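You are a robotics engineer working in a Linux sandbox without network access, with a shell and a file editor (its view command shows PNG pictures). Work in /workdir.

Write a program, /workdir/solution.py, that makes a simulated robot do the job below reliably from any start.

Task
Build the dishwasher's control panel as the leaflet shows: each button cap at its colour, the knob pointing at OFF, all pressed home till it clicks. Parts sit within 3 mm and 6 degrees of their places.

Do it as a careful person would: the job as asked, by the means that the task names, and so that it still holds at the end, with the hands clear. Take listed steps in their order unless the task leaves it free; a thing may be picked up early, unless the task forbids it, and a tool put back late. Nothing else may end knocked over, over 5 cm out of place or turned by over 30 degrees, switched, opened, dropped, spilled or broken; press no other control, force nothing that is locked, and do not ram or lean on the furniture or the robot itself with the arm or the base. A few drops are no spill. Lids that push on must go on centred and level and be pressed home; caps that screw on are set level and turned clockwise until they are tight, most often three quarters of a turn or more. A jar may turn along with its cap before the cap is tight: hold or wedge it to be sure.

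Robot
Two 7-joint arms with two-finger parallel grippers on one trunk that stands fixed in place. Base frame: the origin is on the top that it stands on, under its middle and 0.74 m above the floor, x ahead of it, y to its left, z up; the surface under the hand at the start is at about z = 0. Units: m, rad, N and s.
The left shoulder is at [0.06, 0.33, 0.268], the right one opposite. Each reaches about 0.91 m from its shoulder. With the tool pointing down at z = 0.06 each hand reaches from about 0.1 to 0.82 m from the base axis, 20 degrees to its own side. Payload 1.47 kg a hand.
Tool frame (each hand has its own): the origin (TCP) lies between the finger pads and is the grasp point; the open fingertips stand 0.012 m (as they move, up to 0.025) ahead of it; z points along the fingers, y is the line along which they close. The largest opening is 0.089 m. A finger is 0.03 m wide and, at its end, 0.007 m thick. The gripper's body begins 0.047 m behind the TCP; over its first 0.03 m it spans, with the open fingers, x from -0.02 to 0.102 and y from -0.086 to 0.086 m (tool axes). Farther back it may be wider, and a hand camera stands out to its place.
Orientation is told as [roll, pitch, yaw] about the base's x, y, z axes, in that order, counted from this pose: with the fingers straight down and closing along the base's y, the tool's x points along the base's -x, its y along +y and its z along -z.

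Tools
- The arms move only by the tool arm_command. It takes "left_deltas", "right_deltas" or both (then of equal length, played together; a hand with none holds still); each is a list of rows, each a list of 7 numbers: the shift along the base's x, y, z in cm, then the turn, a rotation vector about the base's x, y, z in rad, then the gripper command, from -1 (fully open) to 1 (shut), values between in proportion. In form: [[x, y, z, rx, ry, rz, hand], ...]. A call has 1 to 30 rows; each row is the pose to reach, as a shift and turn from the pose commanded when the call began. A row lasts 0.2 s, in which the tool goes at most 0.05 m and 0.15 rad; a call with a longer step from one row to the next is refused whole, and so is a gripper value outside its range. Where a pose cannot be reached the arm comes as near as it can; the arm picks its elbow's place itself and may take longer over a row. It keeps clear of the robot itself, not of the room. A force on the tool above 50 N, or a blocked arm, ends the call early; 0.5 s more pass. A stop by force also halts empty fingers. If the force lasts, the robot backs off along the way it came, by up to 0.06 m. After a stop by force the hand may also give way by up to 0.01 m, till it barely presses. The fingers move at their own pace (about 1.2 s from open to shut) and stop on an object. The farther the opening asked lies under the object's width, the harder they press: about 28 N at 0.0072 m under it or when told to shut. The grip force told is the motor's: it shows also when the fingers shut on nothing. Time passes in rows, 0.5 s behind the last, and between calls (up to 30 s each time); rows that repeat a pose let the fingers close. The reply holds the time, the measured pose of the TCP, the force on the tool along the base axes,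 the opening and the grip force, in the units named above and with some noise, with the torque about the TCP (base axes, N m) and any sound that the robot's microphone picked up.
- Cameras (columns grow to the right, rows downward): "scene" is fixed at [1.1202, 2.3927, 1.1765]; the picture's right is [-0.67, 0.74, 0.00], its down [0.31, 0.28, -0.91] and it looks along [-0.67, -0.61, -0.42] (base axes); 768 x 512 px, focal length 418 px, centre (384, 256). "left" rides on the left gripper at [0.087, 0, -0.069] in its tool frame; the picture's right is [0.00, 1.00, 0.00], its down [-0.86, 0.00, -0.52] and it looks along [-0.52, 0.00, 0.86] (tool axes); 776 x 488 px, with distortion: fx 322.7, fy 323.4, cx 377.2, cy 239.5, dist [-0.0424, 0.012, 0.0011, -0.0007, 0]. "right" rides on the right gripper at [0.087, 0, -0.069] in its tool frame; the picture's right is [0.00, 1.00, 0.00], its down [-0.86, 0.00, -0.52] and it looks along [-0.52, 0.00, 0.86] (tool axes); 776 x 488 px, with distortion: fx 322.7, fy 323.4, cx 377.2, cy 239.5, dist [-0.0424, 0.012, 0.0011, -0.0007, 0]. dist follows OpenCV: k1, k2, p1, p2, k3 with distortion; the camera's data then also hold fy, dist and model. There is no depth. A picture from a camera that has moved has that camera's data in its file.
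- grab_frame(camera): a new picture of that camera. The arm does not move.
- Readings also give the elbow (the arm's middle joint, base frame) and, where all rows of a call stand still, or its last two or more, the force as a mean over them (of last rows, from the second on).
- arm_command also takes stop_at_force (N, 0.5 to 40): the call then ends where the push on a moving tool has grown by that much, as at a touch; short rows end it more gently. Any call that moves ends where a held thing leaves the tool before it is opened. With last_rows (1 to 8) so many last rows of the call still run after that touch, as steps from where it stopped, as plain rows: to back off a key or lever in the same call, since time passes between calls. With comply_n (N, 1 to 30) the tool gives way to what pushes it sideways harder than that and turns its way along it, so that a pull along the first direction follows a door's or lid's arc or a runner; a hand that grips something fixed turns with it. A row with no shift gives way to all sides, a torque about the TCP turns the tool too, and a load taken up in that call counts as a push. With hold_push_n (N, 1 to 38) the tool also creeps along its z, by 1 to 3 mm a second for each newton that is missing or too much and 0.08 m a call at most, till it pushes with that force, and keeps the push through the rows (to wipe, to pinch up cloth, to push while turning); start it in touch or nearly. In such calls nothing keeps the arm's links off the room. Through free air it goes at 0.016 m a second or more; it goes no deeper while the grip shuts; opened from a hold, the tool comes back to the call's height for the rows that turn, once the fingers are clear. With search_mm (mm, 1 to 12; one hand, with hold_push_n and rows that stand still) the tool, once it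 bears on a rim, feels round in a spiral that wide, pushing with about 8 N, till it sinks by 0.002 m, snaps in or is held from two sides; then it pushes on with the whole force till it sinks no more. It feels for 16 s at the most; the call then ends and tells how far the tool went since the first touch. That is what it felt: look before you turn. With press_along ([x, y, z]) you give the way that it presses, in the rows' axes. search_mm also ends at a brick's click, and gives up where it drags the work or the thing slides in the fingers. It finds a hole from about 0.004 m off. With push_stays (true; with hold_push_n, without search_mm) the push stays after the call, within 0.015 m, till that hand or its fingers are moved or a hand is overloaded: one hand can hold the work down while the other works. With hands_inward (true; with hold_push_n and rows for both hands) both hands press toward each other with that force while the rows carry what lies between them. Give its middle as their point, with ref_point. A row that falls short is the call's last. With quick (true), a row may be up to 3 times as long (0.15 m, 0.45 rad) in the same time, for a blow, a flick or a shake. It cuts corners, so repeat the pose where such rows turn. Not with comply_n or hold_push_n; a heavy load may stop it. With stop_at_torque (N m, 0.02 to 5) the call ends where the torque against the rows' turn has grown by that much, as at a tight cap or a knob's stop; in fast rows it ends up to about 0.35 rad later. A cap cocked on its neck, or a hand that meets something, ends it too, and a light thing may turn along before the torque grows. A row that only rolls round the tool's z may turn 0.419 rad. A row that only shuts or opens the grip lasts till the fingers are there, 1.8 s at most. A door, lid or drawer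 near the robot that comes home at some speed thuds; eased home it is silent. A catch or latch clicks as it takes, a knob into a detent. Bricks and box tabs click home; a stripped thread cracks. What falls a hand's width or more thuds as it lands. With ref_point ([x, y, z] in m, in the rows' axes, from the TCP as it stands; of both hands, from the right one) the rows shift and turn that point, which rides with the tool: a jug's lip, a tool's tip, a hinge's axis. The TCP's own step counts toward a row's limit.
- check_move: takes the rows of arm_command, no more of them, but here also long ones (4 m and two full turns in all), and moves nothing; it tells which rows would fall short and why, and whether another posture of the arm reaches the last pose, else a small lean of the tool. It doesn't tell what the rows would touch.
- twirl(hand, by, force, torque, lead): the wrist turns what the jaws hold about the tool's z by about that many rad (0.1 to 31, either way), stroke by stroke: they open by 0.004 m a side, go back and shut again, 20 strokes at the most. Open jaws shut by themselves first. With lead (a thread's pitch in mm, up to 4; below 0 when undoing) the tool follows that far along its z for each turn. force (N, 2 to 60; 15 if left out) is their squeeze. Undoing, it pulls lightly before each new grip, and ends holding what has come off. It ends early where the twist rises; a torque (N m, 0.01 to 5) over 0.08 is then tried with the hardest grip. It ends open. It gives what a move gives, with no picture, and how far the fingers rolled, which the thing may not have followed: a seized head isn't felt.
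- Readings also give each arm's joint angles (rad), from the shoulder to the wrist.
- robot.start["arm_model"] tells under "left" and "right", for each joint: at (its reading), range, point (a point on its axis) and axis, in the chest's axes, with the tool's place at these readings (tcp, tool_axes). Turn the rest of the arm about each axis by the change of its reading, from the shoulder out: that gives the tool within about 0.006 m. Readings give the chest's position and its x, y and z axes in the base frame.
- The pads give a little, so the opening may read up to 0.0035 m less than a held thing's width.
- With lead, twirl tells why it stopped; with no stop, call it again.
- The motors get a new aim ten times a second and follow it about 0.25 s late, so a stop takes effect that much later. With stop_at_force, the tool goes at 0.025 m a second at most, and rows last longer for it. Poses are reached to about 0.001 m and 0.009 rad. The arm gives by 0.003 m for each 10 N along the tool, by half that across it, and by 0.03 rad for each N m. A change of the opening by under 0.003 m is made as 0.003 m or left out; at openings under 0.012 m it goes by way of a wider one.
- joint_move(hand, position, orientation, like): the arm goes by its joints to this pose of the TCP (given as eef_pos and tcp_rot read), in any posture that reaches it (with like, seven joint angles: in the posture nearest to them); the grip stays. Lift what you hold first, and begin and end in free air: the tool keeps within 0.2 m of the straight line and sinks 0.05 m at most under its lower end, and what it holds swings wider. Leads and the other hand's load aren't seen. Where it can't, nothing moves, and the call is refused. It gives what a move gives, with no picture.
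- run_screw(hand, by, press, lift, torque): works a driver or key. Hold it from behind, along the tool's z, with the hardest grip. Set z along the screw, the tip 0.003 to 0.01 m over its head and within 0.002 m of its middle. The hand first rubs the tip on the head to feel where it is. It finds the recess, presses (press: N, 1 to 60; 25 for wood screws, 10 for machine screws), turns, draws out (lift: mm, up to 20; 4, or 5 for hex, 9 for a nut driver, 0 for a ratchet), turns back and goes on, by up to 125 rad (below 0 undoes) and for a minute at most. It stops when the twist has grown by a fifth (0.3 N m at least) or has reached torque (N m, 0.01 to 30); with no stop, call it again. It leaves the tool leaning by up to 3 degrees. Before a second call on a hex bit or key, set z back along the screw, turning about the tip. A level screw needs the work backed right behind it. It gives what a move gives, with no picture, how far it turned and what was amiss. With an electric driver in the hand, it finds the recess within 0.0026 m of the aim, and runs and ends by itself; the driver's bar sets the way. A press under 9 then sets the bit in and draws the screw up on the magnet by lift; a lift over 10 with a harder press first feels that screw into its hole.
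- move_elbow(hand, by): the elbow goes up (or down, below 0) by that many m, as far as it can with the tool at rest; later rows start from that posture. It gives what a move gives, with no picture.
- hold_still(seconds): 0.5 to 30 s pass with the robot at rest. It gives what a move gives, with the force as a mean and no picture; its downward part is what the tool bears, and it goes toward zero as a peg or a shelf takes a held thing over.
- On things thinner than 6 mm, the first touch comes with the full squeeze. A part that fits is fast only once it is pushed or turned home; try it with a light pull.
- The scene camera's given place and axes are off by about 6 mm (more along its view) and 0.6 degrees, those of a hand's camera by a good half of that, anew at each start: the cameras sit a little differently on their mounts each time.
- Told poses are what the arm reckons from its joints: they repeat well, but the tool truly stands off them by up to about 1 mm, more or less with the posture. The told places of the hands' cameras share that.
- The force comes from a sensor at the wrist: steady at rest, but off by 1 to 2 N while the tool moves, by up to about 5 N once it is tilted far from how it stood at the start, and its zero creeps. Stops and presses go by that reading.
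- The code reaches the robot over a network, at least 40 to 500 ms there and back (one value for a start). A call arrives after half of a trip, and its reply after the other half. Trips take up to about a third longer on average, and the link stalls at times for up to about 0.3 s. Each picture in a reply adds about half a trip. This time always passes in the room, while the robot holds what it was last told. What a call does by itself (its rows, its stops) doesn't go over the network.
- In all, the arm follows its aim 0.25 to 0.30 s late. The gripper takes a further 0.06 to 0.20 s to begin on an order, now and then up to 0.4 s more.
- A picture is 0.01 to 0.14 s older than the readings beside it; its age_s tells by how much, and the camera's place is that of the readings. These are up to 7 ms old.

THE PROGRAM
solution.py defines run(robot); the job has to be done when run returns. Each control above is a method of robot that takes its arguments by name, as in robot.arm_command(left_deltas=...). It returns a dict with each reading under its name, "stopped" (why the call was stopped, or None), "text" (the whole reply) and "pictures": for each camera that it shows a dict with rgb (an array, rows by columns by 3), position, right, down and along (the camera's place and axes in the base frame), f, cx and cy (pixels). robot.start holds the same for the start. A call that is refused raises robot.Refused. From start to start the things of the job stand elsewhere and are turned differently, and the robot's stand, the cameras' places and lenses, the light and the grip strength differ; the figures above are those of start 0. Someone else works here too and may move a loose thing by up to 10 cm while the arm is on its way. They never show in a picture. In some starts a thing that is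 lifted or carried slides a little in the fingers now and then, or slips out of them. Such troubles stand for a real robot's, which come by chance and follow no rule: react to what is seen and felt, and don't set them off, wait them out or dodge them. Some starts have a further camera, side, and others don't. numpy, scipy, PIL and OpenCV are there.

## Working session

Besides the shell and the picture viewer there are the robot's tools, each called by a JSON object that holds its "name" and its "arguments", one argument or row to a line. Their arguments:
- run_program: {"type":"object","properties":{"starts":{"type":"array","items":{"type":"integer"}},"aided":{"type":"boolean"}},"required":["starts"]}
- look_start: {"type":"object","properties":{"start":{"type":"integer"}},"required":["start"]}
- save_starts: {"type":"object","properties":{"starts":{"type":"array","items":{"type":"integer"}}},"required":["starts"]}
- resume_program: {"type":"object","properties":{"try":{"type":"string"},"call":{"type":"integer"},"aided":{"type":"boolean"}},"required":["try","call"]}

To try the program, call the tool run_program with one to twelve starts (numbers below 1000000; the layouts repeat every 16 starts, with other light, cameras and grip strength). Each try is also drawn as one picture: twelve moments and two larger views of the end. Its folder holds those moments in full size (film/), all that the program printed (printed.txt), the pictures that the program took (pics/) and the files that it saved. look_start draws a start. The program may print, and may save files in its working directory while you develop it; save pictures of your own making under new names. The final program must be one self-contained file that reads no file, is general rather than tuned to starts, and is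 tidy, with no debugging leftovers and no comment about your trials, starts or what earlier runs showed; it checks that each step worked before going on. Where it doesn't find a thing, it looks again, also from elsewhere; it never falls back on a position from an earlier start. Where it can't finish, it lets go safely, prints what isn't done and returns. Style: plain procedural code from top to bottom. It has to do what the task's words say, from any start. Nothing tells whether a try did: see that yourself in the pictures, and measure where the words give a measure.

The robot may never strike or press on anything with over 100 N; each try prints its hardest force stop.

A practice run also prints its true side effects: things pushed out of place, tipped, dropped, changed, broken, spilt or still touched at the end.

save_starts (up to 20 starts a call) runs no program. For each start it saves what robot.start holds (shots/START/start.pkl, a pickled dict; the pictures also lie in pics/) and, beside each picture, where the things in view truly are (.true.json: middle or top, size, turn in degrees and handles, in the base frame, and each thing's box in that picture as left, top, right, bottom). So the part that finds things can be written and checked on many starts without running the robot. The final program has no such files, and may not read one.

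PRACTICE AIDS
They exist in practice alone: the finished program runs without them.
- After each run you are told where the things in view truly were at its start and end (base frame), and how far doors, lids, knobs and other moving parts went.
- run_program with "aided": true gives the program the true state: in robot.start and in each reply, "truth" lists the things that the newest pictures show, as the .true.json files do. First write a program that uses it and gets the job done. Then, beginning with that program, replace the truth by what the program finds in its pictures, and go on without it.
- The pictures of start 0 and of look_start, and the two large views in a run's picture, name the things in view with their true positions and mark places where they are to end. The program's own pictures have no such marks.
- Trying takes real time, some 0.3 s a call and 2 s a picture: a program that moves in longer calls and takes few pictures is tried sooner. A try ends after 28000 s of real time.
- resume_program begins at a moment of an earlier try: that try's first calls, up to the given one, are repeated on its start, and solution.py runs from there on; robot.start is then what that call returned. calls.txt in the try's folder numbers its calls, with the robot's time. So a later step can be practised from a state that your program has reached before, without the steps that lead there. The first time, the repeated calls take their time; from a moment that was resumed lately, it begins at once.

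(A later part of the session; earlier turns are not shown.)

```bash
cd /workdir && ls && wc -l main.py && sed -n 1,480p main.py
```

```text
build.sh
buildx.sh
cal.pkl
crop.py
dv.py
exp10.py
exp6.py
exp8.py
exp9.py
fake.py
fin.py
fit1.py
geo.py
hook.py
kin.py
lib0.py
looked.py
m1.npy
main.py
main_v1.py
main_v2.py
models.py
mont.py
pics
runs
shots
slides.py
solution.py
start0
summ.py
t1.py
t10.py
t11.py
t12.py
t13.py
t14.py
t15.py
t16.py
t17.py
t18.py
t19.py
t2.py
t20.py
t21.py
t3.py
t4.py
t5.py
t6.py
t7.py
t8.py
t9.py
tl.py
tr.py
vis.py
923 main.py
"""Builds the dishwasher's control panel with the left hand and its camera.

Parts are found by colour and shape, and measured by fitting their outlines to the picture.
Each one is gripped, lowered into its place by touch, let go and pressed home with the fingertips.
A pose is (x, y, z of the foot, yaw, pitch) in the base frame; sizes in the tables are in mm.
"""
import cv2
import numpy as np
from scipy.optimize import least_squares
from scipy.spatial.transform import Rotation

MM = 0.001
UP = np.array([0.0, 0.0, 1.0])
SHOULDER = np.array([0.06, 0.33])
CAMERA_PLACE = np.array([0.087, 0.0, -0.069])
CAMERA_AXES = np.array([[0, 1, 0], [-0.8559, 0, -0.5171], [-0.5171, 0, 0.8559]])
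FULL_OPENING = 0.089
FINGERTIP = 0.025
CARRY_HEIGHT = 0.078
HOVER = 0.024
MAX_LEAN = 0.46
LOOKOUTS = [(0.47, 0.2), (0.24, 0.2), (0.7, 0.2), (0.8, 0.33), (0.8, 0.05), (0.5, 0.03), (0.28, 0.05), (0.5, 0.38)]
NUDGES = [(0, 0), (0, 0), (2, 0), (-2, 0), (0, 2), (0, -2)]

ARM = {}      # commanded pose and opening, last reply, whether a click was heard
SCENE = {}    # camera mount error, white balance, height of the sheet, loose parts
WORK = {}     # pose of the case, what covers it, and pictures of it since it was last touched


# ---------------------------------------------------------------- the parts

def solid(x, y, size, low, high, bevel=0.0):
    """Corners of an upright box (size is length and width) or cylinder (size is the diameter)."""
    if np.ndim(size):
        unit = np.array([[1, 1], [-1, 1], [-1, -1], [1, -1]])
    else:
        angle = np.arange(32) * np.pi / 16
        unit = np.c_[np.cos(angle), np.sin(angle)]
    half = np.array(size) / 2
    rings = [(half, low), (half, high - bevel), (half - bevel, high)]
    return MM * np.vstack([np.c_[unit * h + (x, y), np.full(len(unit), z)] for h, z in rings])


def block(size, height, foot=2.0, bevel=0.0):
    """Outline and top face of a plain part, from the height at which its foot shows."""
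    return [solid(0, 0, size, foot, height, bevel), solid(0, 0, np.array(size) - 2 * bevel, height, height)]


def on_side(corners, length, level):
    """An upright solid laid down, with its top toward +x and its axis at this level."""
    return corners[:, ::-1] * (1, 1, -1) + MM * np.array([-length / 2, 0, level])


BUTTONS = (-44, -71, -98)
DIAL = -132
CASE = [solid(0, 0, (344, 84), 2.5, 35.5)]
BOARD = ([solid(0, 0, (316, 59.7), 0.2, 1.8), solid(18, 0, (24, 26), 2, 20, 1), solid(DIAL - 0.4, 0, 23.2, 2, 10.8),
          solid(-14, 0, (19, 38.6), 2, 6.5), solid(54.2, 0, 23, 4, 5.8), solid(54.2, 0, 18.1, 5.8, 5.8),
          solid(-148, -20, 7.5, 1.6, 1.6), solid(148, 0, 7.5, 1.6, 1.6)]
         + [solid(x, 0, (23.3, 27.4), 1.8, 4.8) for x in (86.4, 119.4)]
         + [solid(x, 0, 17.4, 2, 11) for x in BUTTONS])
FRONT = ([solid(0, 0, (345, 84.6), 5.5, 9), solid(39.5, 0, (71.5, 15.4), 9, 25, 2), solid(DIAL, 0, 18, 9, 9)]
         + [solid(x, 0, 14, 9, 9) for x in BUTTONS]
         + [solid(x, -20, (17.6, 7.5), 9, 9) for x in BUTTONS]
         + [solid(-14, y, 7, 9, 9) for y in (-11, 0, 11)])
POINTER = [solid(0, -10.3, (3.7, 14.5), 18.5, 18.5)]

# size, height: of the main body.  grip: where along it, how wide, and fingertips' height over its foot.
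# seat: height of its foot when it rests in its place, and the leeway of that.  top: of what is pressed, over its foot.
PARTS = {
    "case": dict(model=CASE, colour="grey", size=(344, 84), height=36),
    "circuit board": dict(model=BOARD, colour="green", size=(316, 60), height=2, badge=("yellow", 18, 20),
                          grip=(18, 26, 5), seat=(12, 2.5), top=20, clicks=False),
    "front": dict(model=FRONT, colour="white", size=(344, 84), height=9, badge=("teal", 55, 25),
                  grip=(22, 16, 11), seat=(32.4, 1.8), top=25, clicks=True),
    "relay": dict(model=block((15.8, 19.8), 18), colour="blue", size=(16, 20), height=18,
                  grip=(0, 20, 6), seat=(15.3, 1.7), top=18, clicks=True),
    "light guide": dict(model=block((12, 31.8), 20.5), colour="orange", size=(12, 32), height=20,
                        grip=(0, 32, 8), seat=(14, 2.5), top=28, clicks=False),
    "buzzer": dict(model=block(15.4, 16) + [solid(0, 0, 3.4, 16, 16)], colour="black", size=16, height=16,
                   grip=(0, 16, 6), seat=(15.3, 1.7), top=16, clicks=True),
    "stem": dict(model=block(12, 33, 13, 1.2), colour="plain", shade=(0.98, 9), size=12, height=33,
                 grip=(0, 12, 15), seat=(14, 2.5), top=33, clicks=False),
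    "dial shaft": dict(model=block(15.7, 36, 1.5, 1.3), colour="plain", shade=(0.55, 1.02), size=16, height=36,
                       grip=(0, 16, 18), seat=(14, 2.5), top=36, clicks=False),
    "knob": dict(model=block(35.3, 18, 1, 1), colour="black", size=36, height=18,
                 grip=(0, 36, 4), seat=(41.5, 2.5), top=18, clicks=True),
    **{colour + " cap": dict(model=block(19.1, 12, 0, 0.8), colour=colour, size=20, height=12,
                             grip=(0, 19.6, 2.5), seat=(41.5, 2.5), top=12, clicks=True)
       for colour in ("red", "yellow", "green")},
}
LONG = ("case", "circuit board", "front")
SMALL = [name for name in PARTS if name not in LONG]
ONE_WAY_ROUND = ("circuit board", "front", "knob", "light guide lying")

# The other stances in which a part can come to rest. Tipped over toward its -x, it stands on its foot or its top.
for name in [name for name in SMALL if not np.ndim(PARTS[name]["size"])]:
    width, length = PARTS[name]["grip"][1], PARTS[name]["height"]
    PARTS[name + " lying"] = dict(PARTS[name], model=[on_side(solid(0, 0, width - 0.4, 0, length, 1), length, width / 2)],
                                  size=(length, width), height=width, grip=(0, width, max(2, width / 2 - 8)))
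PARTS["relay lying"] = dict(PARTS["relay"], model=block((17.8, 19.8), 16), size=(18, 20), height=16, grip=(0, 20, 4))
PARTS["relay on end"] = dict(PARTS["relay"], model=block((17.8, 15.8), 20), size=(18, 16), height=20, grip=(0, 16, 6))
PARTS["light guide lying"] = dict(PARTS["light guide"], size=(28, 32), height=12, grip=(0, 32, 2),
                                  model=[corners - (0.0037, 0, 0) for corners in block((20.5, 31.8), 12)]
                                  + [on_side(solid(0, y, 5, 20.5, 28, 1.5), 28, 6) for y in (-11, 0, 11)])
STANCES = {name: [stance for stance in PARTS if stance.startswith(name)] for name in PARTS}

# Range of hue in degrees, and least saturation.
HUES = {"red": (-20, 15, 0.3), "orange": (17, 36, 0.5), "yellow": (38, 62, 0.42), "green": (105, 160, 0.17),
        "teal": (162, 195, 0.25), "blue": (200, 240, 0.3)}


# ---------------------------------------------------------------- geometry

def rotation(yaw, pitch=0.0):
    return Rotation.from_euler("yz", [pitch, yaw]).as_matrix()


def tool_turn(yaw, lean):
    """The tool's axes with the camera on the far side and the fingers leaning outward by lean."""
    return rotation(yaw, -lean) @ np.diag([1.0, -1.0, -1.0])


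def placed(points, pose):
    return np.asarray(points) @ rotation(pose[3], pose[4]).T + pose[:3]


def wrap(angle, period=2 * np.pi):
    return (angle + period / 2) % period - period / 2


def angle_between(turn, other):
    return Rotation.from_matrix(turn @ other.T).magnitude()


def lean_for(point):
    """The lean at which the arm reaches a point on the sheet."""
    distance = np.linalg.norm(point[:2] - SHOULDER)
    return np.interp(distance, [0.1, 0.13, 0.152, 0.204, 0.256, 0.66, 0.7, 0.755, 0.8, 0.83, 0.86, 0.89],
                     [-0.55, -0.42, -0.3, -0.12, 0, 0, 0.15, 0.3, 0.42, 0.55, 0.7, 0.95])


def gap_to(points, name, pose):
    """Level distance of each point from a part."""
    local = (points - pose[:2]) @ rotation(pose[3])[:2, :2]
    half = MM * np.array(PARTS[name]["size"]) / 2
    if half.ndim:
        return np.linalg.norm(np.maximum(np.abs(local) - half, 0), axis=1)
    return np.linalg.norm(local, axis=1) - half


def clearance(points):
    """Least distance of the points from the loose parts and the case, whose walls need more room."""
    gaps = [gap_to(points, name, pose).min() for name, pose in SCENE["loose"]]
    return min(gaps + [gap_to(points, "case", WORK["pose"]).min() - 0.012])


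# ---------------------------------------------------------------- pictures

def take_view(robot):
    """A picture of the left camera, whose place is reckoned from the reading of the tool."""
    reply = note(robot.grab_frame(camera="left"))
    picture = reply["pictures"]["left"]
    u, _, vt = np.linalg.svd(np.array([picture["right"], picture["down"], picture["along"]]).T)
    log = cv2.GaussianBlur(np.log(picture["rgb"].astype(np.float32) + 40), (0, 0), 0.7)
    view = dict(picture, axes=u @ vt, tool=u @ vt @ CAMERA_AXES, tcp=tool_place(),
                tone=log @ np.float32([[0.2, 0.2, 0.2], [1, -1, 0], [0.5, 0.5, -1]]).T)
    view["free"] = clear_of_fingers(view, ARM["reply"]["left_opening"])
    return view


def camera(view, mount=None):
    mount = SCENE["mount"] if mount is None else mount
    eye = view["tcp"] + view["tool"] @ CAMERA_PLACE + view["axes"] @ mount[:3]
    return eye, view["axes"] @ Rotation.from_rotvec(mount[3:]).as_matrix()


def project(view, points, mount=None):
    eye, axes = camera(view, mount)
    local = (points - eye) @ axes
    depth = np.maximum(local[..., 2], 1e-3)
    x, y = local[..., 0] / depth, local[..., 1] / depth
    k1, k2, p1, p2 = view["dist"][:4]
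    r2 = np.minimum(x * x + y * y, 4)
    scale = 1 + k1 * r2 + k2 * r2 * r2
    return np.stack([view["f"] * (x * scale + 2 * p1 * x * y + p2 * (r2 + 2 * x * x)) + view["cx"],
                     view["fy"] * (y * scale + p1 * (r2 + 2 * y * y) + 2 * p2 * x * y) + view["cy"]], -1)


def lookup(image, pixels):
    """The image's values at these pixels; zero outside it."""
    grid = np.clip(pixels, -1e4, 1e4).astype(np.float32).reshape(-1, pixels.shape[-2], 2)
    return cv2.remap(image, grid, None, cv2.INTER_LINEAR).reshape(pixels.shape[:-1] + image.shape[2:])


def clear_of_fingers(view, opening):
    mask = np.zeros(view["rgb"].shape[:2], np.uint8)
    mask[5:-5, 5:-5] = 1
    tip = np.interp(opening, [0.04, 0.067, FULL_OPENING], [FINGERTIP, 0.02, 0.012])
    for side in (-1, 1):
        pad = np.array([(0.015, 0, 0), (-0.015, 0, 0), (-0.015, 0, -0.055)]) + (0, side * opening / 2, tip)
        inner = project(view, pad @ view["tool"].T + view["tcp"])
        outer = inner[0] + np.array([(280, 260), (135, 112), (92, 85), (58, 38), (24, -2)]) * (side, 1)
        cv2.fillPoly(mask, [np.vstack([inner, (inner[2, 0], outer[0, 1]), outer]).astype(np.int32)], 0)
    return cv2.erode(mask, np.ones((5, 5), np.uint8)).astype(np.float32)


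def white_of(view):
    """The colour cast, from the palest part of a picture."""
    pixels = view["rgb"].reshape(-1, 3).astype(np.float32)
    palest = pixels[(pixels.min(1) >= np.percentile(pixels.min(1), 88)) & (pixels.max(1) < 250)]
    return np.median(palest / palest.mean(1, keepdims=True), 0) if len(palest) else np.ones(3, np.float32)


def colours(view):
    """A mask for each colour, and under "shade" the brightness as a share of the wooden sheet's."""
    if "colours" not in view:
        rgb = cv2.GaussianBlur(view["rgb"].astype(np.float32), (0, 0), 0.8) / SCENE["white"] + 1
        hue, saturation, value = cv2.split(cv2.cvtColor(rgb, cv2.COLOR_RGB2HSV))
        hue = (hue + 60) % 360 - 60
        warmth = (rgb[..., 0] - rgb[..., 2]) / value
        masks = {name: (hue > low) & (hue < high) & (saturation > least) for name, (low, high, least) in HUES.items()}
        masks["wood"] = (hue > 15) & (hue < 58) & (warmth > 0.1) & (saturation < 0.45)
        wood = value[masks["wood"] & (view["free"] > 0)]
        shade = value / np.median(wood if len(wood) > 5000 else value)
        masks["plain"] = (warmth < 0.1) & (saturation < 0.28)
        masks["white"] = masks["plain"] & (shade > 0.85)
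        masks["grey"] = masks["plain"] & (shade <= 0.85)
        masks["black"] = (shade < 0.5) & (saturation < 0.35) & ((warmth < 0.1) | (shade < 0.27))
        view["colours"] = {name: mask * view["free"] for name, mask in masks.items()}
        view["colours"]["shade"] = shade
    return view["colours"]


def colour_share(view, colour, pose, x, y, z, radius):
    """How much of a level patch on a part has this colour; None where it is out of sight."""
    patch = MM * np.array([(x + i * radius, y + j * radius, z) for i in (-1, 0, 1) for j in (-1, 0, 1)])
    pixels = project(view, placed(patch, pose))
    seen = lookup(view["free"], pixels) > 0.99
    return lookup(colours(view)[colour], pixels)[seen].mean() if seen.sum() > 2 else None


# ---------------------------------------------------------------- fitting outlines

def outline(view, model, pose):
    """Points on the outlines of a model's solids and the way these run there, in the model's frame."""
    eye = camera(view)[0]
    points, ways = [], []
    for corners in model:
        rays = placed(corners, pose) - eye
        hull = cv2.convexHull((rays[:, :2] / -rays[:, 2:]).astype(np.float32), returnPoints=False)
        ring = corners[hull[:, 0]]
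        sides = np.roll(ring, -1, 0) - ring
        lengths = np.linalg.norm(sides, axis=1)
        ends = np.cumsum(lengths)
        count = int(np.clip(ends[-1] / 0.002, 12, 140))
        at = (np.arange(count) + 0.5) * ends[-1] / count
        i = np.searchsorted(ends, at)
        ways.append(sides[i] / lengths[i, None])
        points.append(ring[i] + ways[-1] * (at - ends[i] + lengths[i])[:, None])
    return np.vstack(points), np.vstack(ways)


def match_edges(view, model, pose, reach):
    """Looks up to reach pixels across the outline for edges.

    Gives the model's points that have one, the edges' pixels and normals, and how many points were in sight.
    """
    points, ways = outline(view, model, pose)
    pixels = project(view, placed(points, pose))
    seen = lookup(view["free"], pixels) > 0.99
    points, ways, pixels = points[seen], ways[seen], pixels[seen]
    if not len(points):
        return points, pixels, pixels, 0
    along = project(view, placed(points + 1e-4 * ways, pose)) - pixels
    along /= np.linalg.norm(along, axis=1, keepdims=True) + 1e-12
    normal = np.c_[-along[:, 1], along[:, 0]]
    steps = np.arange(-reach - 1.5, reach + 1.51, 0.5)
    rays = pixels[:, None] + normal[:, None] * steps[:, None]
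    profile = sum(lookup(view["tone"], rays + k * along[:, None]) for k in (-1.2, 0, 1.2)) / 3
    slope = np.linalg.norm(profile[:, 4:] - profile[:, :-4], axis=2) * (lookup(view["free"], rays[:, 2:-2]) > 0.5)
    best = (slope[:, 1:-1] / (1 + 0.5 * (steps[3:-3] / reach) ** 2)).argmax(1) + 1
    before, peak, after = (slope[np.arange(len(best)), best + k] for k in (-1, 0, 1))
    shift = steps[best + 2] + 0.25 * np.clip((before - after) / np.minimum(before - 2 * peak + after, -1e-6), -2, 2)
    good = (peak > 0.03) & (np.minimum(before, after) > 0) & (peak >= 0.98 * np.maximum(before, after))
    return points[good], (pixels + normal * shift[:, None])[good], normal[good], len(points)


def misfit(view, edges, pose, mount=None):
    points, found, normal, _ = edges
    return ((project(view, placed(points, pose), mount) - found) * normal).sum(1)


def fit(views, model, pose, slack, reach=8):
    """Moves a pose, each number by about its slack at most, till the model's outline lies on edges.

    Gives the pose and the share of the outline in sight that does.
    """
    pose, slack, change = np.array(pose, float), np.array(slack, float), np.zeros(5)
    for within in (reach, reach / 2, 2.5, 1.5):
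        within = max(round(2 * within) / 2, 1.5)
        edges = [match_edges(view, model, pose + change * slack, within) for view in views]

        def residual(c):
            return np.concatenate([misfit(v, e, pose + c * slack) for v, e in zip(views, edges)] + [c])

        result = least_squares(residual, change, loss="cauchy", f_scale=within / 3, max_nfev=12)
        change = result.x
    return pose + change * slack, (np.abs(result.fun[:-5]) < 1).sum() / max(sum(e[3] for e in edges), 20)


def pointer_yaw(view, pose):
    """The yaw of the knob, taken as 0 where its white line points along -y."""
    yaws = np.radians(np.arange(-180, 180, 3))
    spokes = [[(r * np.sin(a), -r * np.cos(a), 18) for r in range(5, 15)] for a in yaws]
    bright = lookup(view["tone"][..., 0].copy(), project(view, MM * np.array(spokes) + pose[:3]))
    rough = yaws[np.percentile(bright, 30, axis=1).argmax()]
    return fit([view], POINTER, (*pose[:3], rough, 0), (0.003, 0.003, 0, 0.3, 0), 4)[0][3]


def measure(view, name, pose, rise=0.0, reach=8):
    """Fits a part that is about at this pose. Gives the pose and how well it fits: 0 if it isn't that part."""
    part = PARTS[name]
    is_box = np.ndim(part["size"]) > 0
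    pose, share = fit([view], part["model"], pose, (0.005, 0.005, rise, 0.08 * is_box, 0), reach)
    if name == "knob":
        pose[3] = pointer_yaw(view, pose)
    colour, x, z = part.get("badge", (part["colour"], 0, part["height"]))
    coloured = colour_share(view, colour, pose, x, 0, z, min(np.min(part["size"]) / 4, 5))
    return pose, share if name == "case" or (coloured or 0) > 0.3 else 0.0


# ---------------------------------------------------------------- finding things

def stencils(size, yaw, step):
    """Weights that average over a part's footprint, and over a band round it."""
    half = MM * np.array(size) / 2
    count = int((np.linalg.norm(half) + 5 * step) / step)
    grid = np.stack(np.meshgrid(*[np.arange(-count, count + 1) * step] * 2), -1) @ rotation(yaw)[:2, :2]
    outside = (np.abs(grid) - half).max(-1) if half.ndim else np.linalg.norm(grid, axis=-1) - half
    masks = outside < -0.3 * step, (outside > 0.7 * step) & (outside < 4 * step)
    return [(mask / mask.sum()).astype(np.float32) for mask in masks]


def candidates(view, name, z):
    """Rough poses at which a picture shows a patch of a part's colour and shape."""
    part, masks = PARTS[name], colours(view)
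    step, span, yaws = (0.004, 0.44, 45) if name in LONG else (0.0015, 0.3, 8 if np.ndim(part["size"]) else 1)
    eye, axes = camera(view)
    middle = eye + axes[:, 2] * (z - eye[2]) / axes[2, 2]
    x, y = np.meshgrid(*[middle[k] + np.arange(-span, span, step) for k in (0, 1)])
    levels = [project(view, np.stack([x, y, np.full_like(x, z + h * MM * part["height"])], -1)) for h in (0.45, 1)]
    own, wood, seen = (sum(lookup(mask, level) for level in levels) / 2
                       for mask in (masks[part["colour"]], masks["wood"], view["free"]))
    score, best_yaw = np.zeros(x.shape), np.zeros(x.shape)
    for yaw in np.arange(yaws) * np.pi / yaws - np.pi / 2 * (yaws > 1):
        inside, band = stencils(part["size"], yaw, step)
        own_in, seen_in, own_by, seen_by, wood_by = (
            cv2.filter2D(image, -1, weights, borderType=cv2.BORDER_CONSTANT)
            for image, weights in ((own, inside), (seen, inside), (own, band), (seen, band), (wood, band)))
        value = own_in / np.maximum(seen_in, 0.9) - own_by / np.maximum(seen_by, 0.3)
        if z < SCENE["sheet"] + 0.005:
            value *= wood_by > 0.25 * np.maximum(seen_by, 0.3)
        best_yaw[value > score] = yaw
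        score = np.maximum(score, value)
    poses = []
    while score.max() > 0.3 and len(poses) < (2 if name in LONG else 8):
        peak = np.unravel_index(score.argmax(), score.shape)
        poses.append(np.array([x[peak], y[peak], z, best_yaw[peak], 0]))
        score[gap_to(np.c_[x.ravel(), y.ravel()], name, poses[-1]).reshape(x.shape) < 0.01] = 0
    return poses


def spot(view, name, z=None, rise=0.0):
    """The poses of all parts of one kind that stand upright in a picture, best first."""
    part, found = PARTS[name], []
    for rough in candidates(view, name, SCENE["sheet"] if z is None else z):
        ways = (0, np.pi) if "badge" in part else (0,)
        pose, share = max((measure(view, name, rough + (0, 0, 0, way, 0), rise, 8 if name in LONG else 4)
                           for way in ways), key=lambda result: result[1])
        low, high = part.get("shade", (-1, 9))
        shade = colour_share(view, "shade", pose, 0, 0, part["height"], 2) or 0
        if share > (0.3 if name in LONG else 0.45) and low < shade < high:
            found.append((share, pose))
    return [pose for _, pose in sorted(found, key=lambda result: -result[0])]


def look_from(robot, eye, yaw, lean):
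    turn = tool_turn(yaw, lean)
    rise_to_carry_height(robot)
    move(robot, eye - turn @ CAMERA_PLACE, turn)
    return take_view(robot)


def look_at(robot, x, y):
    """A picture from high above, with this place on the sheet near its middle."""
    marks = [0.13, 0.24, 0.47, 0.7, 0.95]
    eye = (np.interp(x, marks, [0.34, 0.36, 0.5, 0.7, 0.8]), np.clip(y, 0, 0.45), np.interp(x, [0.5, 0.9], [0.36, 0.3]))
    return look_from(robot, np.array(eye), 0, np.interp(x, marks, [0.1, 0.2, 0.45, 0.55, 0.7]))


def search(robot, name, near=None, z=None, rise=0.0):
    """Looks for a part, first where it was last, then from elsewhere. Gives its pose or None."""
    set_opening(robot, FULL_OPENING)
    for x, y in ([] if near is None else [near[:2]]) + LOOKOUTS:
        found = spot(look_at(robot, x, y), name, z, rise)
        if found:
            return found[0] if near is None else min(found, key=lambda pose: np.linalg.norm(pose[:2] - near[:2]))
    return None


def calibrate(views, poses):
    """Fits the camera's mount, the sheet's height and the long parts' poses to pictures from several sides."""
    def unpack(x):
        return [np.array([a, b, x[6], yaw, 0]) for a, b, yaw in x[7:].reshape(-1, 3)]

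    x = np.r_[SCENE["mount"], SCENE["sheet"], np.ravel([pose[[0, 1, 3]] for pose in poses])]
    for reach in (18, 12, 8, 5, 3, 2, 1.5):
        edges = [(view, k, match_edges(view, PARTS[name]["model"][:1 if reach > 5 else None], pose, reach))
                 for view in views for k, (name, pose) in enumerate(zip(LONG, unpack(x)))]

        def residual(x):
            poses = unpack(x)
            return np.concatenate([misfit(v, e, poses[k], x[:6]) for v, k, e in edges] + [x[:6] / 0.01])

        result = least_squares(residual, x, loss="cauchy", f_scale=reach / 3, x_scale=1e-3, max_nfev=10)
        x = result.x
        SCENE.update(mount=x[:6], sheet=x[6])
    return unpack(x), (np.abs(result.fun) < 1).sum() / max(sum(e[3] for _, _, e in edges), 1)


def label_side(views, pose):
    """Above 0 where the case's yellow label is on the +y wall of this pose, below 0 where it is on the other."""
    votes = 0
    for view in views:
        side = (rotation(pose[3]).T @ (camera(view)[0] - pose[:3]))[1]
        if abs(side) > 0.08:
            shares = [colour_share(view, "yellow", pose, x, 42 * np.sign(side), z, 0)
                      for x in range(-22, 23, 4) for z in (16, 20, 24)]
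            if None not in shares:
                votes += np.sign(side) * (np.mean(shares) - 0.15)
    return votes


def marked_caps(views, front):
    """The cap for each button, read from the marks on the front."""
    def share(colour, x):
        return sum(colour_share(view, colour, front, x, -20, 9, 2) or 0 for view in views)

    return [(max(("red", "yellow", "green"), key=lambda colour: share(colour, x)) + " cap", x) for x in BUTTONS]


def survey(robot):
    """Finds all parts and calibrates the camera. Gives the steps of the leaflet, or None."""
    overviews = [look_at(robot, x, y) for x, y in LOOKOUTS[:3]]
    SCENE["white"] = white_of(overviews[0])
    poses = []
    for name in LONG:
        found = [pose for view in overviews[:1] for pose in spot(view, name, rise=0.01)]
        poses.append(found[0] if found else search(robot, name, rise=0.01))
        if poses[-1] is None:
            print("Can't find the %s." % name)
            return None
    SCENE["sheet"] = np.median([pose[2] for pose in poses])
    middle = np.array([*poses[0][:2], 0.23])
    views = [look_from(robot, middle + offset, yaw, lean) for offset, yaw, lean in
             (((0.02, 0, 0.01), 0, 0.45), ((0, -0.145, 0), -1.4, 0), ((0.09, 0, 0), 0, 0), ((0, 0.145, 0), 1.4, 0))]
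    (case, board, front), share = calibrate(views + overviews[::2], poses)
    caps = marked_caps(views, front)
    if share < 0.3 or len({name for name, _ in caps}) < len(caps):
        print("The pictures of the case, the circuit board and the front don't agree.")
        return None
    case[3] = wrap(case[3] + np.pi * (label_side(views, case) < 0))
    WORK.update(pose=case, cover="case", views=views)
    SCENE.update(loose=[("circuit board", board), ("front", front)], bench=board)
    for name in SMALL:
        for view in overviews:
            for pose in spot(view, name):
                if all(gap_to(pose[None, :2], *other)[0] > 0.003 for other in SCENE["loose"]):
                    SCENE["loose"].append((name, pose))
```

```bash
cd /workdir && sed -n 480,1000p main.py
```

```text
                    SCENE["loose"].append((name, pose))
    return ([("circuit board", 0), ("relay", 119.4), ("relay", 86.5), ("light guide", -14), ("buzzer", 54.2)]
            + [("stem", x) for x in BUTTONS] + [("dial shaft", DIAL), ("front", 0)] + caps + [("knob", DIAL)])


# ---------------------------------------------------------------- keeping track of the case

def cover_height():
    return MM * PARTS[WORK["cover"]].get("seat", (0,))[0]


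def work_model():
    raised = [corners + cover_height() * UP for corners in PARTS[WORK["cover"]]["model"]]
    return CASE + raised[1:] if WORK["cover"] == "circuit board" else raised


def track_work(view):
    """Brings the case's pose up to date with a new picture; False if it doesn't show the case there."""
    slack = (0.003, 0.003, 0, 0.02, 0)
    pose, share = fit([view], work_model(), WORK["pose"], slack)
    if share < 0.25:
        return False
    if np.linalg.norm(pose[:2] - WORK["pose"][:2]) > 0.003:
        WORK.update(pose=pose, views=[])
    WORK["views"].append(view)
    WORK["pose"] = fit(WORK["views"], work_model(), pose, slack, 3)[0]
    return True


def locate_work(robot):
    """With an empty hand: measures the case from above both ends, and searches for it if it has gone."""
    for _ in range(2):
        ends = [placed([x, 0, 0.07], WORK["pose"]) for x in (-0.07, 0.08)]
        yaw = wrap(WORK["pose"][3], np.pi)
        if all([track_work(look_from(robot, end + rotation(yaw) @ (0.05, 0, 0.13), yaw, 0.1)) for end in ends]):
            return True
        found = search(robot, WORK["cover"], WORK["pose"], SCENE["sheet"] + cover_height())
        if found is None:
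            return False
        yaw = WORK["pose"][3] + wrap(found[3] - WORK["pose"][3], np.pi)
        WORK.update(pose=np.array([*found[:2], SCENE["sheet"], yaw, 0]), views=[])
    return False


def place_on_work(name, x, nudge=(0, 0)):
    """The pose of a part in its place."""
    foot = placed(MM * np.array([x + nudge[0], nudge[1], PARTS[name]["seat"][0]]), WORK["pose"])
    return np.array([*foot, WORK["pose"][3] if name in ONE_WAY_ROUND else wrap(WORK["pose"][3], np.pi), 0])


# ---------------------------------------------------------------- moving the arm

def note(reply):
    if "left_eef_pos" in reply:
        ARM["reply"] = reply
    if any(word in str(reply.get("heard", "")) for word in ("snap", "click")):
        ARM["clicked"] = True
    return reply


def tool_place(hand="left"):
    return np.array(ARM["reply"][hand + "_eef_pos"])


def tool_axes(hand="left"):
    return Rotation.from_euler("xyz", ARM["reply"][hand + "_tcp_rot"]).as_matrix() @ np.diag([-1.0, 1.0, -1.0])


def straight_rows(shift, turn_from, turn_to, opening, step):
    twist = Rotation.from_matrix(turn_to @ turn_from.T).as_rotvec()
    count = int(np.clip(np.ceil(max(np.linalg.norm(shift) / step, np.linalg.norm(twist) / 0.13)), 1, 30))
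    grip = float(np.clip(1 - 2 * opening / FULL_OPENING, -1, 1))
    return [(np.r_[100 * shift, twist] * i / count).tolist() + [grip] for i in range(1, count + 1)]


def move(robot, place, turn=None, step=0.04, **options):
    """Moves the left tool in a straight line; False if it was stopped."""
    turn = ARM["turn"] if turn is None else turn
    rows = straight_rows(place - ARM["place"], ARM["turn"], turn, ARM["opening"], step)
    stopped = note(robot.arm_command(left_deltas=rows, **options))["stopped"]
    ARM.update(place=np.array(place), turn=turn)
    if stopped:
        ARM["place"] = tool_place()
        if angle_between(tool_axes(), turn) > 0.02:
            ARM["turn"] = tool_axes()
    return not stopped


def settle(robot, place, turn=None, step=0.04):
    """Moves to a pose and corrects what the readings then show to be left over."""
    turn = ARM["turn"] if turn is None else turn
    move(robot, place, turn, step)
    for _ in range(4):
        error, twisted = place - tool_place(), angle_between(tool_axes(), turn) > 0.008
        if np.linalg.norm(error[:2]) < 0.00045 and abs(error[2]) < 0.0015 and not twisted:
            break
        ARM["place"] = place - error * (1 if np.linalg.norm(error) > 0.001 else 0.7)
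        if twisted:
            ARM["turn"] = tool_axes()
        move(robot, place, turn)
    return np.linalg.norm(place - tool_place()) < 0.003


def set_opening(robot, opening):
    if opening != ARM["opening"]:
        ARM["opening"] = opening
        move(robot, ARM["place"])


def tip_drop(turn):
    """How far the lowest corner of the fingertips lies below the TCP."""
    return FINGERTIP * abs(turn[2, 2]) + 0.015 * abs(turn[2, 0])


def at_carry_height(place, turn):
    return np.array([*place[:2], SCENE["sheet"] + CARRY_HEIGHT + tip_drop(turn)])


def rise_to_carry_height(robot):
    above = at_carry_height(ARM["place"], ARM["turn"])
    if ARM["place"][2] < above[2] - 0.003:
        move(robot, above, step=0.02)


def travel(robot, place, turn):
    """Goes over everything to the point above this place."""
    rise_to_carry_height(robot)
    return move(robot, at_carry_height(place, turn), turn)


def touch_down(robot, depth, force):
    """Goes straight down till the force is felt; False if it never was."""
    return not move(robot, ARM["place"] - depth * UP, step=0.002, stop_at_force=force)


def push_down(robot, force):
    """Pushes on something firm. The aim slants toward the shoulder, which the arm's give turns into a plumb push."""
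    outward = np.r_[ARM["place"][:2] - SHOULDER, 0]
    reach = np.linalg.norm(outward)
    way = -UP - np.interp(reach, [0.36, 0.59], [0.55, 0.42]) * outward / reach
    move(robot, ARM["place"] + 0.035 * way, step=0.0022, stop_at_force=force)


def get_ready(robot):
    """Parks the right hand high up and brings the left one over the sheet."""
    place = tool_place("right")
    for target, turn in (((*place[:2], max(place[2], 0.4)), tool_axes("right")),
                         ((0.53, -0.14, 0.47), tool_turn(np.pi - 0.35, 0))):
        rows = straight_rows(np.array(target) - tool_place("right"), tool_axes("right"), turn, FULL_OPENING, 0.04)
        note(robot.arm_command(right_deltas=rows))
    ARM.update(place=np.array([0.45, 0.25, 0.27]), turn=tool_turn(0, 0.3), opening=FULL_OPENING)
    note(robot.joint_move(hand="left", position=ARM["place"].tolist(), orientation=[0, 0.3, np.pi],
                          like=[0.2, -0.3, 0, 2.3, 0, 0.9, 0.2]))


# ---------------------------------------------------------------- picking up

def grip_yaw(name, pose):
    """The hand's yaw for a part: square to a box, or wherever the fingers have room round a cylinder."""
    part = PARTS[name]
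    yaw = wrap(pose[3], np.pi)
    if name in ONE_WAY_ROUND:
        turn = wrap(WORK["pose"][3] - pose[3])
        yaw = min((yaw - np.pi, yaw, yaw + np.pi), key=lambda y: max(abs(y), abs(wrap(y + turn))))
    if np.ndim(part["size"]):
        return yaw
    if name != "knob":
        outward = pose[:2] - SHOULDER
        bearing = np.arctan2(outward[1], outward[0])
        yaw = np.clip(bearing - np.clip(bearing, -0.25, 0.25), -0.6, 0.6) if abs(lean_for(pose)) > 0.05 else 0.0
    if gap_to(pose[None, :2], "case", WORK["pose"])[0] == 0:
        return yaw if name == "knob" else wrap(WORK["pose"][3], np.pi)
    half = part["grip"][1] / 2 + 8
    fingers = MM * np.array([(x, side * y) for x in (-15, 0, 15) for y in (half - 8, half + 10) for side in (-1, 1)])

    def cost(change):
        room = clearance(fingers @ rotation(yaw + change)[:2, :2].T + pose[:2])
        return abs(change) + 1000 * max(0.003 - room, 0)

    limit = 0.4 if name == "knob" else 1.6
    return yaw + min(np.linspace(-limit, limit, 17), key=cost)


def grip_pose(name, pose, yaw, lean):
    """The tool's place and axes for gripping a part."""
    along, _, tips = MM * np.array(PARTS[name]["grip"])
    turn = tool_turn(yaw, lean)
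    ahead = 0.015 * np.sign(lean) * max(abs(lean) - 0.3, 0)
    place = placed([along, 0, tips], pose) + rotation(yaw) @ (ahead, 0, 0) - FINGERTIP * turn[:, 2]
    return place + 0.015 * abs(np.sin(lean)) * UP, turn


def holding(name):
    return abs(ARM["reply"]["left_opening"] - MM * PARTS[name]["grip"][1]) < 0.0025


def hold_of(pose, place, turn):
    """A part's origin and axes in the tool's frame."""
    return turn.T @ (pose[:3] - place), turn.T @ rotation(pose[3], pose[4])


def held_pose(hold, place, turn):
    yaw, pitch, _ = Rotation.from_matrix(turn @ hold[1]).as_euler("ZYX")
    return np.array([*(place + turn @ hold[0]), yaw, pitch])


def tool_for(hold, pose):
    """The tool's place and axes that bring the held part to a pose."""
    turn = rotation(pose[3], pose[4]) @ hold[1].T
    return pose[:3] - turn @ hold[0], turn


def close_in(robot, name, pose):
    """Hovers over a part and measures it from there. Gives its pose and the grip's, or None if it isn't there."""
    for _ in range(3):
        yaw, lean = grip_yaw(name, pose), lean_for(placed([MM * PARTS[name]["grip"][0], 0, 0], pose))
        place, turn = grip_pose(name, pose, yaw, lean)
        rise_to_carry_height(robot)
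        ARM["opening"] = MM * (PARTS[name]["grip"][1] + (16 if pose[2] < SCENE["sheet"] + 0.005 else 10))
        travel(robot, place, turn)
        move(robot, place + 0.035 * UP, step=0.025)
        seen, share = measure(take_view(robot), name, pose)
        if share < 0.3:
            return None
        askew = abs(wrap(seen[3] - pose[3]))
        if np.linalg.norm(seen[:2] - pose[:2]) < 0.005 and askew < 0.15:
            if np.ndim(PARTS[name]["size"]):
                yaw += wrap(seen[3] - yaw, np.pi)
            elif name != "knob":
                seen[3] = yaw
            return (seen, *grip_pose(name, seen, yaw, lean))
        pose = seen
    return None


def grip(robot, name, pose, place, turn):
    """Grips a part from the hover and lifts it. Gives how it is held, or None."""
    settle(robot, place + 0.035 * UP, turn)
    move(robot, place, step=0.005, stop_at_force=5)
    if tool_place()[2] > place[2] + 0.004:
        return None
    wide = ARM["opening"]
    set_opening(robot, 0)
    if not holding(name):
        set_opening(robot, wide)
        return None
    yaw = np.arctan2(turn[1, 0], turn[0, 0])
    if np.ndim(PARTS[name]["size"]):
        pose = np.array([*pose[:3], pose[3] - wrap(pose[3] - yaw, np.pi), pose[4]])
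    if name not in ONE_WAY_ROUND:
        pose[3] = yaw
    origin, axes = hold_of(pose, tool_place(), turn)
    move(robot, ARM["place"] + 0.02 * UP, step=0.005)
    if holding(name):
        rise_to_carry_height(robot)
    return (origin * (1, 0, 1), axes) if holding(name) else None


def claim(name, near):
    """Takes the loose part of this kind that is nearest to a place off the list, and gives its pose."""
    index = [i for i, (kind, _) in enumerate(SCENE["loose"]) if kind == name]
    if not index:
        return None
    return SCENE["loose"].pop(min(index, key=lambda i: np.linalg.norm(SCENE["loose"][i][1][:2] - near[:2])))[1]


def pick_up(robot, name, pose):
    """Picks up the part last seen at this pose. Gives how it is held and where it lay, or None."""
    near = pose
    for _ in range(5):
        if pose is None:
            pose = search(robot, name, near)
            if pose is None:
                return None
            SCENE["loose"] = [(kind, at) for kind, at in SCENE["loose"] if gap_to(at[None, :2], name, pose)[0] > 0]
        near, aim = pose, close_in(robot, name, pose)
        hold = aim and grip(robot, name, *aim)
        if hold:
            return hold, aim[0]
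        pose = None
        rise_to_carry_height(robot)
    return None


# ---------------------------------------------------------------- putting down

def let_go(robot, name):
    set_opening(robot, MM * (PARTS[name]["grip"][1] + 8))
    move(robot, ARM["place"] + 0.04 * UP, step=0.01)


def set_down(robot, name, hold, home):
    """Stands the held part on the sheet: a long one where it lay, a small one where the board lay. Gives its pose."""
    pose = home
    if name not in LONG:
        spots = [placed([x, 0, 0], SCENE["bench"]) for x in (0.05, 0, 0.1, -0.05, -0.1)]
        foot = max(spots, key=lambda spot: min(clearance(spot[None, :2]), 0.04))
        pose = np.array([*foot, 0, 0])
    place, turn = tool_for(hold, pose)
    travel(robot, place, turn)
    move(robot, place + 0.015 * UP, step=0.015, stop_at_force=5)
    touch_down(robot, 0.025, 3)
    pose = held_pose(hold, tool_place(), ARM["turn"])
    let_go(robot, name)
    return np.array([*pose[:2], SCENE["sheet"], pose[3], 0])


def check_hold(view, name, hold):
    """Measures anew how the board, the front or the knob sits in the fingers."""
    pose = held_pose(hold, view["tcp"], view["tool"])
    if name == "knob":
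        pose[3] = pointer_yaw(view, pose)
    elif name in LONG:
        seen, share = fit([view], PARTS[name]["model"], pose, (0.002, 0, 0.002, 0, 0.03), 12)
        if share > 0.3 and (np.linalg.norm(seen[:3] - pose[:3]) > 0.0015 or abs(seen[4] - pose[4]) > 0.01):
            pose = seen
    return hold_of(pose, view["tcp"], view["tool"]) if name in ONE_WAY_ROUND else hold


def lower_into_place(robot, name, x, hold):
    """Carries the held part to its place and lowers it till it rests there; False if it doesn't."""
    leeway = MM * PARTS[name]["seat"][1]
    place, turn = tool_for(hold, place_on_work(name, x))
    if name in LONG:
        across = rotation(WORK["pose"][3])[:, 1]
        place = place + 0.12 * np.sign(across @ (ARM["place"] - place)) * across
    travel(robot, place, turn)
    view = take_view(robot)
    if not holding(name) or not track_work(view):
        return False
    hold = check_hold(view, name, hold)
    for attempt, nudge in enumerate(NUDGES):
        place, turn = tool_for(hold, place_on_work(name, x, nudge))
        if name in LONG and attempt == 0:
            travel(robot, place, turn)
        move(robot, place + HOVER * UP, turn, step=0.015)
        if holding(name):
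            view = take_view(robot)
            hold = check_hold(view, name, hold)
            if name not in LONG:
                track_work(view)
            place, turn = tool_for(hold, place_on_work(name, x, nudge))
        if not holding(name) or not settle(robot, place + HOVER * UP, turn):
            return False
        WORK["views"] = []
        touch_down(robot, HOVER + 0.005, 3)
        if tool_place()[2] - place[2] > leeway / 2:
            touch_down(robot, tool_place()[2] - place[2] + 0.006, 7)
        if not holding(name):
            return False
        if tool_place()[2] - place[2] < leeway:
            return True
        move(robot, np.array([*ARM["place"][:2], place[2] + HOVER]), step=0.008)
    return False


def press_home(robot, name, x):
    """Feels a part's top with the shut fingers and presses till it clicks; False if it doesn't sit right."""
    part, pose = PARTS[name], place_on_work(name, x)
    top = placed(MM * np.array([part["grip"][0], 0, part["top"]]), pose)
    place, turn = top + FINGERTIP * UP, tool_turn(wrap(pose[3], np.pi), 0)
    rise_to_carry_height(robot)
    ARM["opening"] = 0
    travel(robot, place, turn)
    settle(robot, place + 0.012 * UP, turn, step=0.015)
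    WORK["views"] = []
    done = touch_down(robot, 0.018, 3) and abs(tool_place()[2] - place[2]) < 0.0035
    if done and part["clicks"]:
        for force in (22, 40, 40):
            if not ARM["clicked"]:
                push_down(robot, force)
        done = ARM["clicked"]
    move(robot, ARM["place"] + 0.02 * UP, step=0.01)
    return done


def look_in_place(robot, name, x):
    """The pose of a part that stands at or near its place, or None."""
    pose = place_on_work(name, x)
    place, turn = grip_pose(name, pose, wrap(pose[3], np.pi), 0)
    rise_to_carry_height(robot)
    set_opening(robot, 0.06)
    travel(robot, place, turn)
    view = take_view(robot)
    if name not in LONG:
        track_work(view)
    pose, share = measure(view, name, place_on_work(name, x), reach=12)
    return pose if share > 0.25 else None


def points_at_off(pose):
    return pose is not None and abs(wrap(pose[3] - WORK["pose"][3])) < np.radians(3.5)


def fit_part(robot, name, x):
    """One step of the leaflet; False if it can't be done."""
    pose, home = claim(name, SHOULDER + (1, 0)), None
    for _ in range(6):
        if name == "front" and not locate_work(robot):
            return False
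        picked = pick_up(robot, name, pose)
        if not picked:
            return False
        hold, lay = picked
        home = lay if home is None or lay[2] < SCENE["sheet"] + 0.005 else home
        awkward = abs(lean_for(lay)) > MAX_LEAN and name not in LONG
        ARM["clicked"] = False
        if not awkward and lower_into_place(robot, name, x, hold):
            let_go(robot, name)
            if name == "knob":
                pose = look_in_place(robot, name, x)
                if not points_at_off(pose):
                    continue
            if press_home(robot, name, x):
                return True
            pose = look_in_place(robot, name, x)
        elif holding(name):
            pose = set_down(robot, name, hold, home)
            if not awkward and not locate_work(robot):
                return False
        else:
            pose = search(robot, name, ARM["place"])
    return False


def run(robot):
    SCENE.update(mount=np.zeros(6), sheet=0.005)
    note(robot.start)
    get_ready(robot)
    steps = survey(robot)
    if steps is None:
        print("Not done: nothing has been assembled.")
        return
    while steps and fit_part(robot, *steps[0]):
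        name, _ = steps.pop(0)
        if name in LONG:
            WORK["cover"] = name
    rise_to_carry_height(robot)
    ARM["opening"] = FULL_OPENING
    move(robot, ARM["place"] + 0.1 * UP)
    if steps:
        print("Not done: " + ", ".join(name for name, _ in steps) + ".")
    else:
        print("The control panel is built.")
```

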